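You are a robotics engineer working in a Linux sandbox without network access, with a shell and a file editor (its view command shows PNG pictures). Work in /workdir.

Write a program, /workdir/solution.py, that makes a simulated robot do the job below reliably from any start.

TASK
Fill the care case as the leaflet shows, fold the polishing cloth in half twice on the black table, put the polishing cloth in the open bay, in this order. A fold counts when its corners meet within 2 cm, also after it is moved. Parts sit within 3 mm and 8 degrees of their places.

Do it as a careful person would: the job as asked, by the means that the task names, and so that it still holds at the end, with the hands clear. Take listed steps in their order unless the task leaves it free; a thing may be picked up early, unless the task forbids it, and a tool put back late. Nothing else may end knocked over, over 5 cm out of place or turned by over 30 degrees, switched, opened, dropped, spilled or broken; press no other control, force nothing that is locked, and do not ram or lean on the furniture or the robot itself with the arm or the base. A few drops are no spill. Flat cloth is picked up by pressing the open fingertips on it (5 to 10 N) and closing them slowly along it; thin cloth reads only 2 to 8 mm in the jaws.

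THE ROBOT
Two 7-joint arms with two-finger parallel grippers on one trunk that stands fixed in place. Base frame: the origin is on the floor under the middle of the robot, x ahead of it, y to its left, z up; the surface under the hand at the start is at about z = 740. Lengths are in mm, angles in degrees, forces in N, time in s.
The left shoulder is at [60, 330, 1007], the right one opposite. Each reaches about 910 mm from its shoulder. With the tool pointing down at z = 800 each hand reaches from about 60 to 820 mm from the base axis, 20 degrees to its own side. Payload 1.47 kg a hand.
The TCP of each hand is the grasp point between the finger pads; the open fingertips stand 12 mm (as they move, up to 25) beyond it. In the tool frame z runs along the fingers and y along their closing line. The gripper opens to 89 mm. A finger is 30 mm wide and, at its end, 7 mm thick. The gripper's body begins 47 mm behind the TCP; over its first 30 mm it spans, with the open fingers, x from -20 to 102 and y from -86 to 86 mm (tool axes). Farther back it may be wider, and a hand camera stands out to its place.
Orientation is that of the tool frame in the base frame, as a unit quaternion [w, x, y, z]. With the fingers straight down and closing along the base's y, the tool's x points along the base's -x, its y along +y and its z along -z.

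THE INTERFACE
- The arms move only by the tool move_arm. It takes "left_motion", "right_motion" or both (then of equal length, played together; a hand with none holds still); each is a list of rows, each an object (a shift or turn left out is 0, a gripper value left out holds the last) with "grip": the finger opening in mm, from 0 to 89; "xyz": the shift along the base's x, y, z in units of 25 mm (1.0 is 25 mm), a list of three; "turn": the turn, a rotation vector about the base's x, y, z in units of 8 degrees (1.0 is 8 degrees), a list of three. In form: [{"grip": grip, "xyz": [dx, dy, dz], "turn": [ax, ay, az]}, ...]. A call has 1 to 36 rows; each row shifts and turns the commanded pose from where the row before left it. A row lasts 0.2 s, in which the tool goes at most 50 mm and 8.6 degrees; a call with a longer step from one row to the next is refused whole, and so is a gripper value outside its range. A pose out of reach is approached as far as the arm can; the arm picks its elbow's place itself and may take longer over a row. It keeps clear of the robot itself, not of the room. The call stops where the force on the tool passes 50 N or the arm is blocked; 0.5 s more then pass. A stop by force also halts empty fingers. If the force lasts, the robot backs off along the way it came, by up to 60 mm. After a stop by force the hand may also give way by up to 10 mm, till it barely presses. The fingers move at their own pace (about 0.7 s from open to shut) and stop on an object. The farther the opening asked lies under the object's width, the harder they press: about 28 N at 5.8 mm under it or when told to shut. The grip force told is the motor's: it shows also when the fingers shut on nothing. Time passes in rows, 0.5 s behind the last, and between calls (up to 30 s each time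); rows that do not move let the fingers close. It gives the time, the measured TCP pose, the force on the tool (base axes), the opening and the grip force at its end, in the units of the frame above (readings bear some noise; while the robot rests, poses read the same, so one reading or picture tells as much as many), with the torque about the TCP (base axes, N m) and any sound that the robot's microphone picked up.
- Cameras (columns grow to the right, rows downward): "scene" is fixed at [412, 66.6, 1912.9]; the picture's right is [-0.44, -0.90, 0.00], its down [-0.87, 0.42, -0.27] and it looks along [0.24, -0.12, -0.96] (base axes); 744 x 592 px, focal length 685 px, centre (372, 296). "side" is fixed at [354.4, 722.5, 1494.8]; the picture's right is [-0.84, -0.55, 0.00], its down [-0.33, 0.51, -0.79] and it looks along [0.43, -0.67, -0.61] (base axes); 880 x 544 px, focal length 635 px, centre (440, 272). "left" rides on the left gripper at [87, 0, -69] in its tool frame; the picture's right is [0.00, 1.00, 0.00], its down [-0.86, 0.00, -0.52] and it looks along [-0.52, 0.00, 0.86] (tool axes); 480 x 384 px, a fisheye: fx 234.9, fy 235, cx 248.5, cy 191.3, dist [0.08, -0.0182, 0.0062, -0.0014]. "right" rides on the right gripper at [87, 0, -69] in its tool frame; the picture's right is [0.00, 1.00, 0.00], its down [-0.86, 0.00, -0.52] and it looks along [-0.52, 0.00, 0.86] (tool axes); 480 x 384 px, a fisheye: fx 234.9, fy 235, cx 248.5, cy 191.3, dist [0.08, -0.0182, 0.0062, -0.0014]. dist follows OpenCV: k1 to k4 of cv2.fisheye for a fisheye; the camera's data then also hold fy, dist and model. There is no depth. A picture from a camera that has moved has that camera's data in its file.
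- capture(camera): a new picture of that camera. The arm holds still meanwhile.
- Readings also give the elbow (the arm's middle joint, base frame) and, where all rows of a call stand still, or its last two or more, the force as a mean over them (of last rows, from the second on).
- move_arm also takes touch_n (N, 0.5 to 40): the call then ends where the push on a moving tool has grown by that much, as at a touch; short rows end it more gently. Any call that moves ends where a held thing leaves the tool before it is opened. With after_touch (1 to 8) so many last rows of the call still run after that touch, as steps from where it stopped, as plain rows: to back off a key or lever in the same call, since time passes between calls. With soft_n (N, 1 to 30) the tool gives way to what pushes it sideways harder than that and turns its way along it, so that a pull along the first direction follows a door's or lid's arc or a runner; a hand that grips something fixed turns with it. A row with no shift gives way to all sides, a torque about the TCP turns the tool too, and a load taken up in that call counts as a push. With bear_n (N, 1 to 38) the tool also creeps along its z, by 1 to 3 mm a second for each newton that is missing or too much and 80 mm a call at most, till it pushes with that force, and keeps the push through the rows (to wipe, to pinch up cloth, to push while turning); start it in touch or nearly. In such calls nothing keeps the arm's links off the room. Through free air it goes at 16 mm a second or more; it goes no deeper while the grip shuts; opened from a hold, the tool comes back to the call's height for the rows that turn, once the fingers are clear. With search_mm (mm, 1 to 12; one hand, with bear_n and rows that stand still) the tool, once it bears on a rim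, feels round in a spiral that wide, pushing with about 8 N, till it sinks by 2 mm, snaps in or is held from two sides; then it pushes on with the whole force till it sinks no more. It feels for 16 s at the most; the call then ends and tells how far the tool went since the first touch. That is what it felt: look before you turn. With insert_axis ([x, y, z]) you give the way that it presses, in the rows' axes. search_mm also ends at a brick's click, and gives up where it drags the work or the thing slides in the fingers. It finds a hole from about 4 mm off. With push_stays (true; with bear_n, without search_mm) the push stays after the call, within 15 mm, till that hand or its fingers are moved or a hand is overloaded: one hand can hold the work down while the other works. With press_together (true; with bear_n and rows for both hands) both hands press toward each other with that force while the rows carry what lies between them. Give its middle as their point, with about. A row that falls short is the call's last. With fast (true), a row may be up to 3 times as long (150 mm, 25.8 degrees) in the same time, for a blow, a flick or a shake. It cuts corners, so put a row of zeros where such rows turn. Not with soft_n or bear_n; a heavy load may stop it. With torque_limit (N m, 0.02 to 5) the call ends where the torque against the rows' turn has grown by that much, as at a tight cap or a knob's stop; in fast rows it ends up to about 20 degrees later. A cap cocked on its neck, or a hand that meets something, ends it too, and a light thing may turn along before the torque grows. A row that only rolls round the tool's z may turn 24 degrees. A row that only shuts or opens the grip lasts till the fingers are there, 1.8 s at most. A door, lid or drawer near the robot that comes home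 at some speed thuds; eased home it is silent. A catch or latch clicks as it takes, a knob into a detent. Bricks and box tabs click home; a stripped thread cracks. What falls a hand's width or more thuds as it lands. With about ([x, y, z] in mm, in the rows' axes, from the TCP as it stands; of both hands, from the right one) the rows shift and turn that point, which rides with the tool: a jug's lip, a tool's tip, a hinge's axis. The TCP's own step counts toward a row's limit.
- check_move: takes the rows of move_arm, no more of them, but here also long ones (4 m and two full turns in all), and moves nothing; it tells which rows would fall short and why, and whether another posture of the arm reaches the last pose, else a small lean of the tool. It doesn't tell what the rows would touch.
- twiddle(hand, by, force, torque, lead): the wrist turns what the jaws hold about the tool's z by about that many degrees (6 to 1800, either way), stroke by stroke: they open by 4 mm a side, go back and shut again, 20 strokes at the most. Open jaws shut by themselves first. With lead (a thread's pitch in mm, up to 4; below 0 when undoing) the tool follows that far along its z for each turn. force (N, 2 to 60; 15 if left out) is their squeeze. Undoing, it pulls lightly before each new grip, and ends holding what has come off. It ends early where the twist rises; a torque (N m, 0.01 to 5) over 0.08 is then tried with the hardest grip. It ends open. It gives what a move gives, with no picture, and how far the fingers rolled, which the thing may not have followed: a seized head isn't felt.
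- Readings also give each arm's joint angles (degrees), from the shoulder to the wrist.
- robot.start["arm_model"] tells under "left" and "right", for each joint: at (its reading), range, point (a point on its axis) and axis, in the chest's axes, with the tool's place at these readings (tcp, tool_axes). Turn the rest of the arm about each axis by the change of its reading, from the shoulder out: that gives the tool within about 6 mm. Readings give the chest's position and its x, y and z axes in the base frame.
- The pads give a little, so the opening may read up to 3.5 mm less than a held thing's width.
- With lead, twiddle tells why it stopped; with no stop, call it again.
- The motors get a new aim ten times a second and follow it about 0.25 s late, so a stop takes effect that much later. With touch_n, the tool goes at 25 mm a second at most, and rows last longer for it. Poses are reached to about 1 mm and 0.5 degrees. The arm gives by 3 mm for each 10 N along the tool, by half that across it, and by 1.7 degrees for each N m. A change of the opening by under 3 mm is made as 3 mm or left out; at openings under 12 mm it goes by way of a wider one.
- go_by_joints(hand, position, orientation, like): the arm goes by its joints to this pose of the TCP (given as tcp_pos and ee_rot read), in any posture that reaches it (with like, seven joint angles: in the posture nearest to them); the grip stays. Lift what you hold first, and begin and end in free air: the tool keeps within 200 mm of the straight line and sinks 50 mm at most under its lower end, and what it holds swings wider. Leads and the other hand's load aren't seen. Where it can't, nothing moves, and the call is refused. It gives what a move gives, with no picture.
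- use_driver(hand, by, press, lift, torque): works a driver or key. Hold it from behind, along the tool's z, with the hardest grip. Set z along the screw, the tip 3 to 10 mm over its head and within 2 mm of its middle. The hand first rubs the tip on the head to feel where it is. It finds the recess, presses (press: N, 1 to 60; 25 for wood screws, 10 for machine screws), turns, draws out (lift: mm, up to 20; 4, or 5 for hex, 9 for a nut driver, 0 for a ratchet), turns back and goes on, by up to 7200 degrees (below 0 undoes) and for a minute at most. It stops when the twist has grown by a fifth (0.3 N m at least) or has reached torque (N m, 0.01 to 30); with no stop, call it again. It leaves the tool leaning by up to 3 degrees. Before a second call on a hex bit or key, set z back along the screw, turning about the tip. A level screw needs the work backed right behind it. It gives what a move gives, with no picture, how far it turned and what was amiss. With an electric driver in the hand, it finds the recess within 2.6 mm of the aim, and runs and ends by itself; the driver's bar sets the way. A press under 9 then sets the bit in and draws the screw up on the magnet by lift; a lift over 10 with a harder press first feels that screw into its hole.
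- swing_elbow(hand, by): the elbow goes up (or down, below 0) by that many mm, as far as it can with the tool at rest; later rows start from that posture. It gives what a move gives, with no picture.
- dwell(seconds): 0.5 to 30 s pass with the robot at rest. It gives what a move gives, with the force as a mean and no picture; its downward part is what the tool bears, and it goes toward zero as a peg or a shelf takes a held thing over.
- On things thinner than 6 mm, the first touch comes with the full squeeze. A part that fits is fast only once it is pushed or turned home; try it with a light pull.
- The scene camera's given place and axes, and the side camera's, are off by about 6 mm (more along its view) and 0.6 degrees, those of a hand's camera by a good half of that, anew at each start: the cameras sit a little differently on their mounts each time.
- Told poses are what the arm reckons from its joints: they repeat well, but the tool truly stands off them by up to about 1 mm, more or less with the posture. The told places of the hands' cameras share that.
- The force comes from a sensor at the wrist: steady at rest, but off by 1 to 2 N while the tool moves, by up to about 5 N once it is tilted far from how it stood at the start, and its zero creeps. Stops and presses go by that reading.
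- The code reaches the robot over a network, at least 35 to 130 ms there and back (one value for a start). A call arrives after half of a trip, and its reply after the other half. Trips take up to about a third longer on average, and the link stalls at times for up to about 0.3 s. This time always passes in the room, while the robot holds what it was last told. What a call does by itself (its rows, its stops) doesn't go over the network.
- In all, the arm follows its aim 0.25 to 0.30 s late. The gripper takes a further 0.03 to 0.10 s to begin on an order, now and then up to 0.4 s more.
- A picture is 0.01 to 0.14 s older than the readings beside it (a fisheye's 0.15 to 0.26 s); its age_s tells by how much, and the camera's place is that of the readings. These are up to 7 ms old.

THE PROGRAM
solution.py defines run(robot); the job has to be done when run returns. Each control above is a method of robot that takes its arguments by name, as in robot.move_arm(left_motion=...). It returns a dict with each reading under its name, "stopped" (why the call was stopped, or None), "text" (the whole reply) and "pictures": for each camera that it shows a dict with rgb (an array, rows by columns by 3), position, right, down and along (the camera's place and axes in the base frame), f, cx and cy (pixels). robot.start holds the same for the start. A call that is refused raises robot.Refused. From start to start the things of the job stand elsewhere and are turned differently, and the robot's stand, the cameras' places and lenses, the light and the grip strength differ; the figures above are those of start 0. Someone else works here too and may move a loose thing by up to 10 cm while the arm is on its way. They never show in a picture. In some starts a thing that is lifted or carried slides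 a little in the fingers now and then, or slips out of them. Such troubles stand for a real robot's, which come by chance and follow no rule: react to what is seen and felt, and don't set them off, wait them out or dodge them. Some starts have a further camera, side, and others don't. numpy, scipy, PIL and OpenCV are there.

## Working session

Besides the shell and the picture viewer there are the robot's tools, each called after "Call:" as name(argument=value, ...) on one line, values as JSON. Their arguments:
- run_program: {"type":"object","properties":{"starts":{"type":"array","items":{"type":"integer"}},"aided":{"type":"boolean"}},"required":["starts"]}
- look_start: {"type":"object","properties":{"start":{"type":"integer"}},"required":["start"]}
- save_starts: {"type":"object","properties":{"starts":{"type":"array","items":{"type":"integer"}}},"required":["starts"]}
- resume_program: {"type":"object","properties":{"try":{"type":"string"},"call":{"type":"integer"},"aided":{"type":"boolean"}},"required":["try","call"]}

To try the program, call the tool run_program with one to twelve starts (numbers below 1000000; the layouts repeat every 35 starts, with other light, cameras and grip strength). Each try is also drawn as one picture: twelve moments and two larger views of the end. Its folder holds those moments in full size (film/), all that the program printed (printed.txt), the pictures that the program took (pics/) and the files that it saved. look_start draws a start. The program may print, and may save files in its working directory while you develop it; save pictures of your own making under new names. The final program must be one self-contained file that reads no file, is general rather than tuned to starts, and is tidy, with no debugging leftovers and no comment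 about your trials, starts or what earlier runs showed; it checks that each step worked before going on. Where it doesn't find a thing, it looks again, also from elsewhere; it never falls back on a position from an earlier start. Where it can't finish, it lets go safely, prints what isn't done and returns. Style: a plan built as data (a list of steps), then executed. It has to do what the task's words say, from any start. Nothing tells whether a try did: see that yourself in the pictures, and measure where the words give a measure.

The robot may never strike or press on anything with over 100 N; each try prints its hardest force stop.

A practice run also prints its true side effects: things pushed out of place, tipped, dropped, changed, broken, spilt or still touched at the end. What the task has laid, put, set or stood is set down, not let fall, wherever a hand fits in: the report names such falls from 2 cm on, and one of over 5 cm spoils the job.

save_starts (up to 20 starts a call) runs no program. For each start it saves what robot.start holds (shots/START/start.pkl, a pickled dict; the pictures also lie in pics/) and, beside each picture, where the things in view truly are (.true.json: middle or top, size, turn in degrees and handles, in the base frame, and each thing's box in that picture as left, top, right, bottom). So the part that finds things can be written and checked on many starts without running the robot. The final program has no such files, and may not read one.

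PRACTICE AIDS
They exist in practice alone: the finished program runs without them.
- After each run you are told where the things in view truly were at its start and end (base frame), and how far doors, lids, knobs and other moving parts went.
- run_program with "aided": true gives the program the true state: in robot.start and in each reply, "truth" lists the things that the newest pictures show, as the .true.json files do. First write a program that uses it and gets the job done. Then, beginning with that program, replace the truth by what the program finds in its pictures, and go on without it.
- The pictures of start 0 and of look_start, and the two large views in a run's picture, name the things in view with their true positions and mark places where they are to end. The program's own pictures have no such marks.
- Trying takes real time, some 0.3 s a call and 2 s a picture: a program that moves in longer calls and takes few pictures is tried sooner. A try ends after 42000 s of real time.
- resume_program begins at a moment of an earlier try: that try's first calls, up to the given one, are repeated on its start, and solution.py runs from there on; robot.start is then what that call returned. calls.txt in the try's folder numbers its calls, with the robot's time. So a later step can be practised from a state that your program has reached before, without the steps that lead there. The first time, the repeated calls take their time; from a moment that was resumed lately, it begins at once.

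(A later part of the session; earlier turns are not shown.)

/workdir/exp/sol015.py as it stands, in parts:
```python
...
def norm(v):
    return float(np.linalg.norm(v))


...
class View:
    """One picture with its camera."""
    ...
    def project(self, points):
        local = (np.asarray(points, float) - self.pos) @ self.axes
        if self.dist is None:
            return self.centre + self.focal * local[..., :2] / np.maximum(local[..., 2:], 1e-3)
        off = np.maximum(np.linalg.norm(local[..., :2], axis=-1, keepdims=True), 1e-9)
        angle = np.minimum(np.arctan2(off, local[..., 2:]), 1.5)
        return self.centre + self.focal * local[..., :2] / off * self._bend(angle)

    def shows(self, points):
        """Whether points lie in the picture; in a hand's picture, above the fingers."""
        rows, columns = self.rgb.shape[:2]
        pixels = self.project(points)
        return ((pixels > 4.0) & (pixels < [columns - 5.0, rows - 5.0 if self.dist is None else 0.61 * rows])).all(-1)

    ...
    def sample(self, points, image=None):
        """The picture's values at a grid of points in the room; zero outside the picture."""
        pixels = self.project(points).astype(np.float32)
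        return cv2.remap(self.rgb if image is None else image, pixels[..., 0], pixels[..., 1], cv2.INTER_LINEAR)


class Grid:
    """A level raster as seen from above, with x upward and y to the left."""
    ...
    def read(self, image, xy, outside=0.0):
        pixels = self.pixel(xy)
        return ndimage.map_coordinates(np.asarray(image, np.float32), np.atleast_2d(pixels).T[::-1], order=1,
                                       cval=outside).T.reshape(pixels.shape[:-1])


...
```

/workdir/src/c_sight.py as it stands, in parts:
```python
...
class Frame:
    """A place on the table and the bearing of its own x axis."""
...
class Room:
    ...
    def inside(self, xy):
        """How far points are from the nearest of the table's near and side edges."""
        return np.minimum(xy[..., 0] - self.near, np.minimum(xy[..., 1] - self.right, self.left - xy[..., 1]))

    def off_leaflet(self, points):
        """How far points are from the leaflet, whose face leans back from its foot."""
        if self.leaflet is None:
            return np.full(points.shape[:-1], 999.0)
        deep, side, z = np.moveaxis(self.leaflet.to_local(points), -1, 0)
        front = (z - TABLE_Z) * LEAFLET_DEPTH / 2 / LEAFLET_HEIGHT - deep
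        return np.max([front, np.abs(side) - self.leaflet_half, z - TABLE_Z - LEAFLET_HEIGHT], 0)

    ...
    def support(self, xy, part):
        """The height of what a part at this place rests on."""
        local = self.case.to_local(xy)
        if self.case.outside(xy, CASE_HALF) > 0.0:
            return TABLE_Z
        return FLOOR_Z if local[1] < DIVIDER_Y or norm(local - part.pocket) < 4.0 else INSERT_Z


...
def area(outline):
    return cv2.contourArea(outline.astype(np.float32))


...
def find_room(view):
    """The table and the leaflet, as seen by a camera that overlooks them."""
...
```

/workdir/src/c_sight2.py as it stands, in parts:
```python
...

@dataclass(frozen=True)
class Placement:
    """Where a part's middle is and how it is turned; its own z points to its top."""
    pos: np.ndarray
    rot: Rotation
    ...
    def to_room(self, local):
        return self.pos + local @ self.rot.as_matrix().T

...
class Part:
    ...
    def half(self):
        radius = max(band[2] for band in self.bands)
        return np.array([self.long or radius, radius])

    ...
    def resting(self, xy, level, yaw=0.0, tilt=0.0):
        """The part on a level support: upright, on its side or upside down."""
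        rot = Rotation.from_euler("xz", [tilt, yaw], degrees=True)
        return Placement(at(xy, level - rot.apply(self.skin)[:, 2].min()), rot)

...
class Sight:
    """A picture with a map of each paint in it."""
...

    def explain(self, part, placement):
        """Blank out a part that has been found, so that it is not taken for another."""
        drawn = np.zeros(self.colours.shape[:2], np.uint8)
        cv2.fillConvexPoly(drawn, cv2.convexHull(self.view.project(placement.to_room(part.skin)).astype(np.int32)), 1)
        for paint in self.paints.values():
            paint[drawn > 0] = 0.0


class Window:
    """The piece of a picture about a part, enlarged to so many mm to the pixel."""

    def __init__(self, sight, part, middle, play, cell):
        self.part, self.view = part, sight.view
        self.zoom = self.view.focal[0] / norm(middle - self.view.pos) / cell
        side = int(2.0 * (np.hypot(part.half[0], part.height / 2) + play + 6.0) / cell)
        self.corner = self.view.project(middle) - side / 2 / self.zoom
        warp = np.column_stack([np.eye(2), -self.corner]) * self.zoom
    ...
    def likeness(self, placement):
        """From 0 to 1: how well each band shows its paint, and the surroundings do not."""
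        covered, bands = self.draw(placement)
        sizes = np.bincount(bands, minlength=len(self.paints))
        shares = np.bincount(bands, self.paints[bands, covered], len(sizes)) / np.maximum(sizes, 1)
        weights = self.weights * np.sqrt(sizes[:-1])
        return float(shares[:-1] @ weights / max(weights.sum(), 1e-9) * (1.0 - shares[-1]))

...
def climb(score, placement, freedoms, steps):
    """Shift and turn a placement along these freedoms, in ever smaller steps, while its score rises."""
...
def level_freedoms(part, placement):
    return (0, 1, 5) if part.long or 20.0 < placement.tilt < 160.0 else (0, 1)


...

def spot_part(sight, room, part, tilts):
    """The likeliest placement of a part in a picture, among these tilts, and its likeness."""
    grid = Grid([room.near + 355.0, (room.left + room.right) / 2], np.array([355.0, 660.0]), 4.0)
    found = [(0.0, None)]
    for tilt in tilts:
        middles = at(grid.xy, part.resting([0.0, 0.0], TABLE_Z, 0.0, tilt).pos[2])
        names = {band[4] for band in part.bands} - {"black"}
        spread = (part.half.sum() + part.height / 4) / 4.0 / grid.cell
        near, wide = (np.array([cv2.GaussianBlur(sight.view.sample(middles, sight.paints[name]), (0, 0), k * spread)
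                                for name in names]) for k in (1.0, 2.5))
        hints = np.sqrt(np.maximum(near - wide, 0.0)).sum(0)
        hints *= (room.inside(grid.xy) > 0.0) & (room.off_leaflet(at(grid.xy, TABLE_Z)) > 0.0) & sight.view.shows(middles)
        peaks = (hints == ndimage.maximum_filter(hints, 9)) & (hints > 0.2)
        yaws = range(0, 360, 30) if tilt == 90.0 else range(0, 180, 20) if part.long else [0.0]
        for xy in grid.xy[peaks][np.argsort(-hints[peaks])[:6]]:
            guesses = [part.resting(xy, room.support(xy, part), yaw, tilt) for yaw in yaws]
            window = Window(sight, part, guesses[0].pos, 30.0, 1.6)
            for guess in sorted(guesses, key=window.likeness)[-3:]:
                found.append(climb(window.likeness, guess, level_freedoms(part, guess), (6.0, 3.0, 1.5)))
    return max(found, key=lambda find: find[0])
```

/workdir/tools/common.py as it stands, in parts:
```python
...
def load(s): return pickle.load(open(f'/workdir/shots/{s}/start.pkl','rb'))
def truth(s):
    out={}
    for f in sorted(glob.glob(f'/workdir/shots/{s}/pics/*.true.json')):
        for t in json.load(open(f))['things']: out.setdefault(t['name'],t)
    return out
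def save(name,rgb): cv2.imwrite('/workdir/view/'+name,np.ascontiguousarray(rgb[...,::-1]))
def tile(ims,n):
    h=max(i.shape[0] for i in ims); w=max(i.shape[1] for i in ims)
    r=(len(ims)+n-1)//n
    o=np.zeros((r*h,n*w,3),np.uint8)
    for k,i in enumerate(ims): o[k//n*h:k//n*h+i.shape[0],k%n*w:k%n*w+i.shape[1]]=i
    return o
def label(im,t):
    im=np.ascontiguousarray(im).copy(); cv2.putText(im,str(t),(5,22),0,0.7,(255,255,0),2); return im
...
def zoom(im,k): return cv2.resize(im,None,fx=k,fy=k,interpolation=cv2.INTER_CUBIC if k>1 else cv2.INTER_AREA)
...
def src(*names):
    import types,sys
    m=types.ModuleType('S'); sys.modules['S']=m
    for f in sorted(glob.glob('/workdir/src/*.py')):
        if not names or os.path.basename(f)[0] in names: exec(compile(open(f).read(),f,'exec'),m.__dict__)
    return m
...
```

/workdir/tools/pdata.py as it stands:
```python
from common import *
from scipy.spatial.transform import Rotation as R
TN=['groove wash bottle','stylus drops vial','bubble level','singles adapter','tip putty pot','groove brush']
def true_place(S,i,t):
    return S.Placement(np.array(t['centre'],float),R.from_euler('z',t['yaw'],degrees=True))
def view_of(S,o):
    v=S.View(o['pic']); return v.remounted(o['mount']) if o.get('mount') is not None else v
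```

View /workdir/view/a.png

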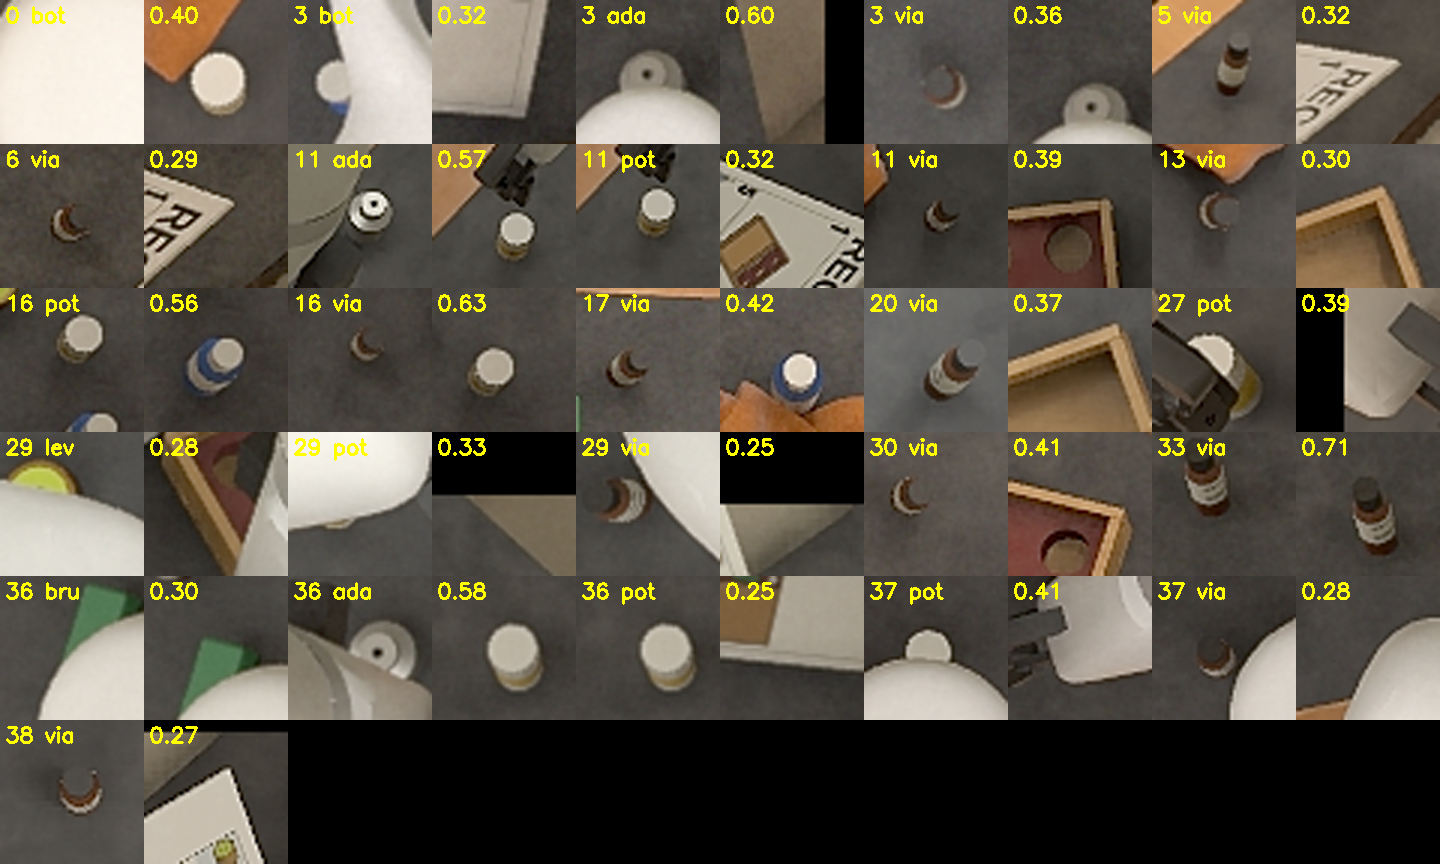

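```bash
cd /workdir; python - <<'EOF'
s=open('src/c_sight2.py').read()
a=s.index('    def explain('); b=s.index('class Window:')
s=s[:a].rstrip()+'\n\n\n'+s[b:]
s=s.replace('''        return float(shares[:-1] @ weights / max(weights.sum(), 1e-9) * (1.0 - shares[-1]))''',
'''        return float(np.exp(np.log(0.05 + 0.95 * shares[:-1]) @ weights / max(weights.sum(), 1e-9)) * (1.0 - shares[-1]))''')
a=s.index('def spot_part(')
s=s[:a]+'''def likely_placements(sight, room, part, tilt):
    """The places where a picture may show the part at this tilt, each with its likeness."""
    grid = Grid([room.near + 355.0, (room.left + room.right) / 2], np.array([355.0, 660.0]), 4.0)
    middles = at(grid.xy, part.resting([0.0, 0.0], TABLE_Z, 0.0, tilt).pos[2])
    spread = (part.half.sum() + part.height / 4) / 4.0 / grid.cell
    names = ["black", *({band[4] for band in part.bands} - {"black"})]
    maps = sight.view.sample(middles, np.dstack([sight.paints[name] for name in names]))
    near, wide = (cv2.GaussianBlur(maps, (0, 0), k * spread) for k in (1.0, 2.5))
    hints = np.sqrt(np.maximum(near - wide, 0.0))[..., 1:].sum(-1) * (0.3 + wide[..., 0]) * sight.view.shows(middles)
    hints *= (room.inside(grid.xy) > 0.0) & (room.off_leaflet(at(grid.xy, TABLE_Z)) > 0.0)
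    peaks = (hints == ndimage.maximum_filter(hints, 9)) & (hints > 0.06)
    yaws = range(0, 360, 30) if tilt == 90.0 else range(0, 180, 20) if part.long else [0.0]
    for xy in grid.xy[peaks][np.argsort(-hints[peaks])[:12]]:
        guesses = [part.resting(xy, room.support(xy, part), yaw, tilt) for yaw in yaws]
        window = Window(sight, part, guesses[0].pos, 30.0, 1.5)
        for guess in sorted(guesses, key=window.likeness)[-2:]:
            yield climb(window.likeness, guess, level_freedoms(part, guess), (6.0, 3.0, 1.5))


def spot_parts(sight, room, tilts):
    """Each part that a picture shows at one of its tilts; of two that claim one spot, the likelier gets it."""
    claims = [(*find, part) for part, own in tilts.items() for tilt in own
              for find in likely_placements(sight, room, part, tilt)]
    found, taken = {}, []
    for likeness, placement, part in sorted(claims, key=lambda claim: -claim[0]):
        shape = cv2.convexHull(sight.view.project(placement.to_room(part.skin)).astype(np.float32))
        free = all(cv2.intersectConvexConvex(shape, other)[0] < 0.4 * min(area(shape), area(other)) for other in taken)
        if likeness > LEAST_LIKENESS and part not in found and free:
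            found[part] = (likeness, placement)
            taken.append(shape)
    return found
'''
s=s.replace('''

@dataclass(frozen=True)
class Placement''','''LEAST_LIKENESS = 0.3


@dataclass(frozen=True)
class Placement''',1)
open('src/c_sight2.py','w').write(s)
EOF
cd tools; cat > t_parts.py <<'EOF'
from pdata import *
import time,sys
S=src('a','b','c'); S.LEAST_LIKENESS=.2
ims=[]; t0=time.time(); good=[];bad=[]
def crop(v,p,t):
    u=v.project(p).astype(int); return label(zoom((255*(np.pad(v.rgb,((100,100),(100,100),(0,0)))[u[1]+76:u[1]+124,u[0]+76:u[0]+124]/255.)**.7).astype(np.uint8),3),t)
for s in range(40):
    st=load(s); T=truth(s); v=S.View(st['pictures']['scene']); room=S.find_room(v); c=T['care case']; room.case=S.Frame(np.array(c['centre'][:2]),c['yaw'])
    F=S.spot_parts(S.Sight(v),room,{P:[0.] for P in S.PARTS})
    for i,P in enumerate(S.PARTS):
        sc,pl=F.get(P,(0,None)); e=np.linalg.norm(pl.pos[:2]-T[TN[i]]['centre'][:2]) if pl is not None else 999
        (good if e<40 else bad).append((i,round(sc,2)))
        if e>40: ims+=[crop(v,np.array(T[TN[i]]['centre']),f"{s} {P.name.split()[1][:3]}"),crop(v,pl.pos,f"{sc:.2f}") if pl else np.zeros((9,9,3),np.uint8)]
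for i in range(6): print(TN[i],sorted(s for k,s in good if k==i)[:8],'bad',sorted(s for k,s in bad if k==i))
print((time.time()-t0)/40); save('a.png',tile(ims,10))
EOF
python t_parts.py
```

```text
groove wash bottle [0.37, 0.4, 0.49, 0.5, 0.51, 0.53, 0.55, 0.57] bad [0, 0, 0, 0]
stylus drops vial [0.26, 0.3, 0.33, 0.34, 0.36, 0.37, 0.39, 0.4] bad [0, 0, 0, 0.22, 0.25, 0.26, 0.41]
bubble level [0.3, 0.39, 0.48, 0.49, 0.51, 0.52, 0.56, 0.58] bad []
singles adapter [0.47, 0.54, 0.57, 0.59, 0.59, 0.59, 0.61, 0.62] bad [0.44, 0.49, 0.52, 0.56, 0.58]
tip putty pot [0.29, 0.31, 0.4, 0.42, 0.46, 0.51, 0.51, 0.52] bad [0.23, 0.32, 0.32, 0.34, 0.49, 0.68]
groove brush [0.34, 0.38, 0.55, 0.59, 0.67, 0.67, 0.67, 0.78] bad []
0.6728988826274872
```

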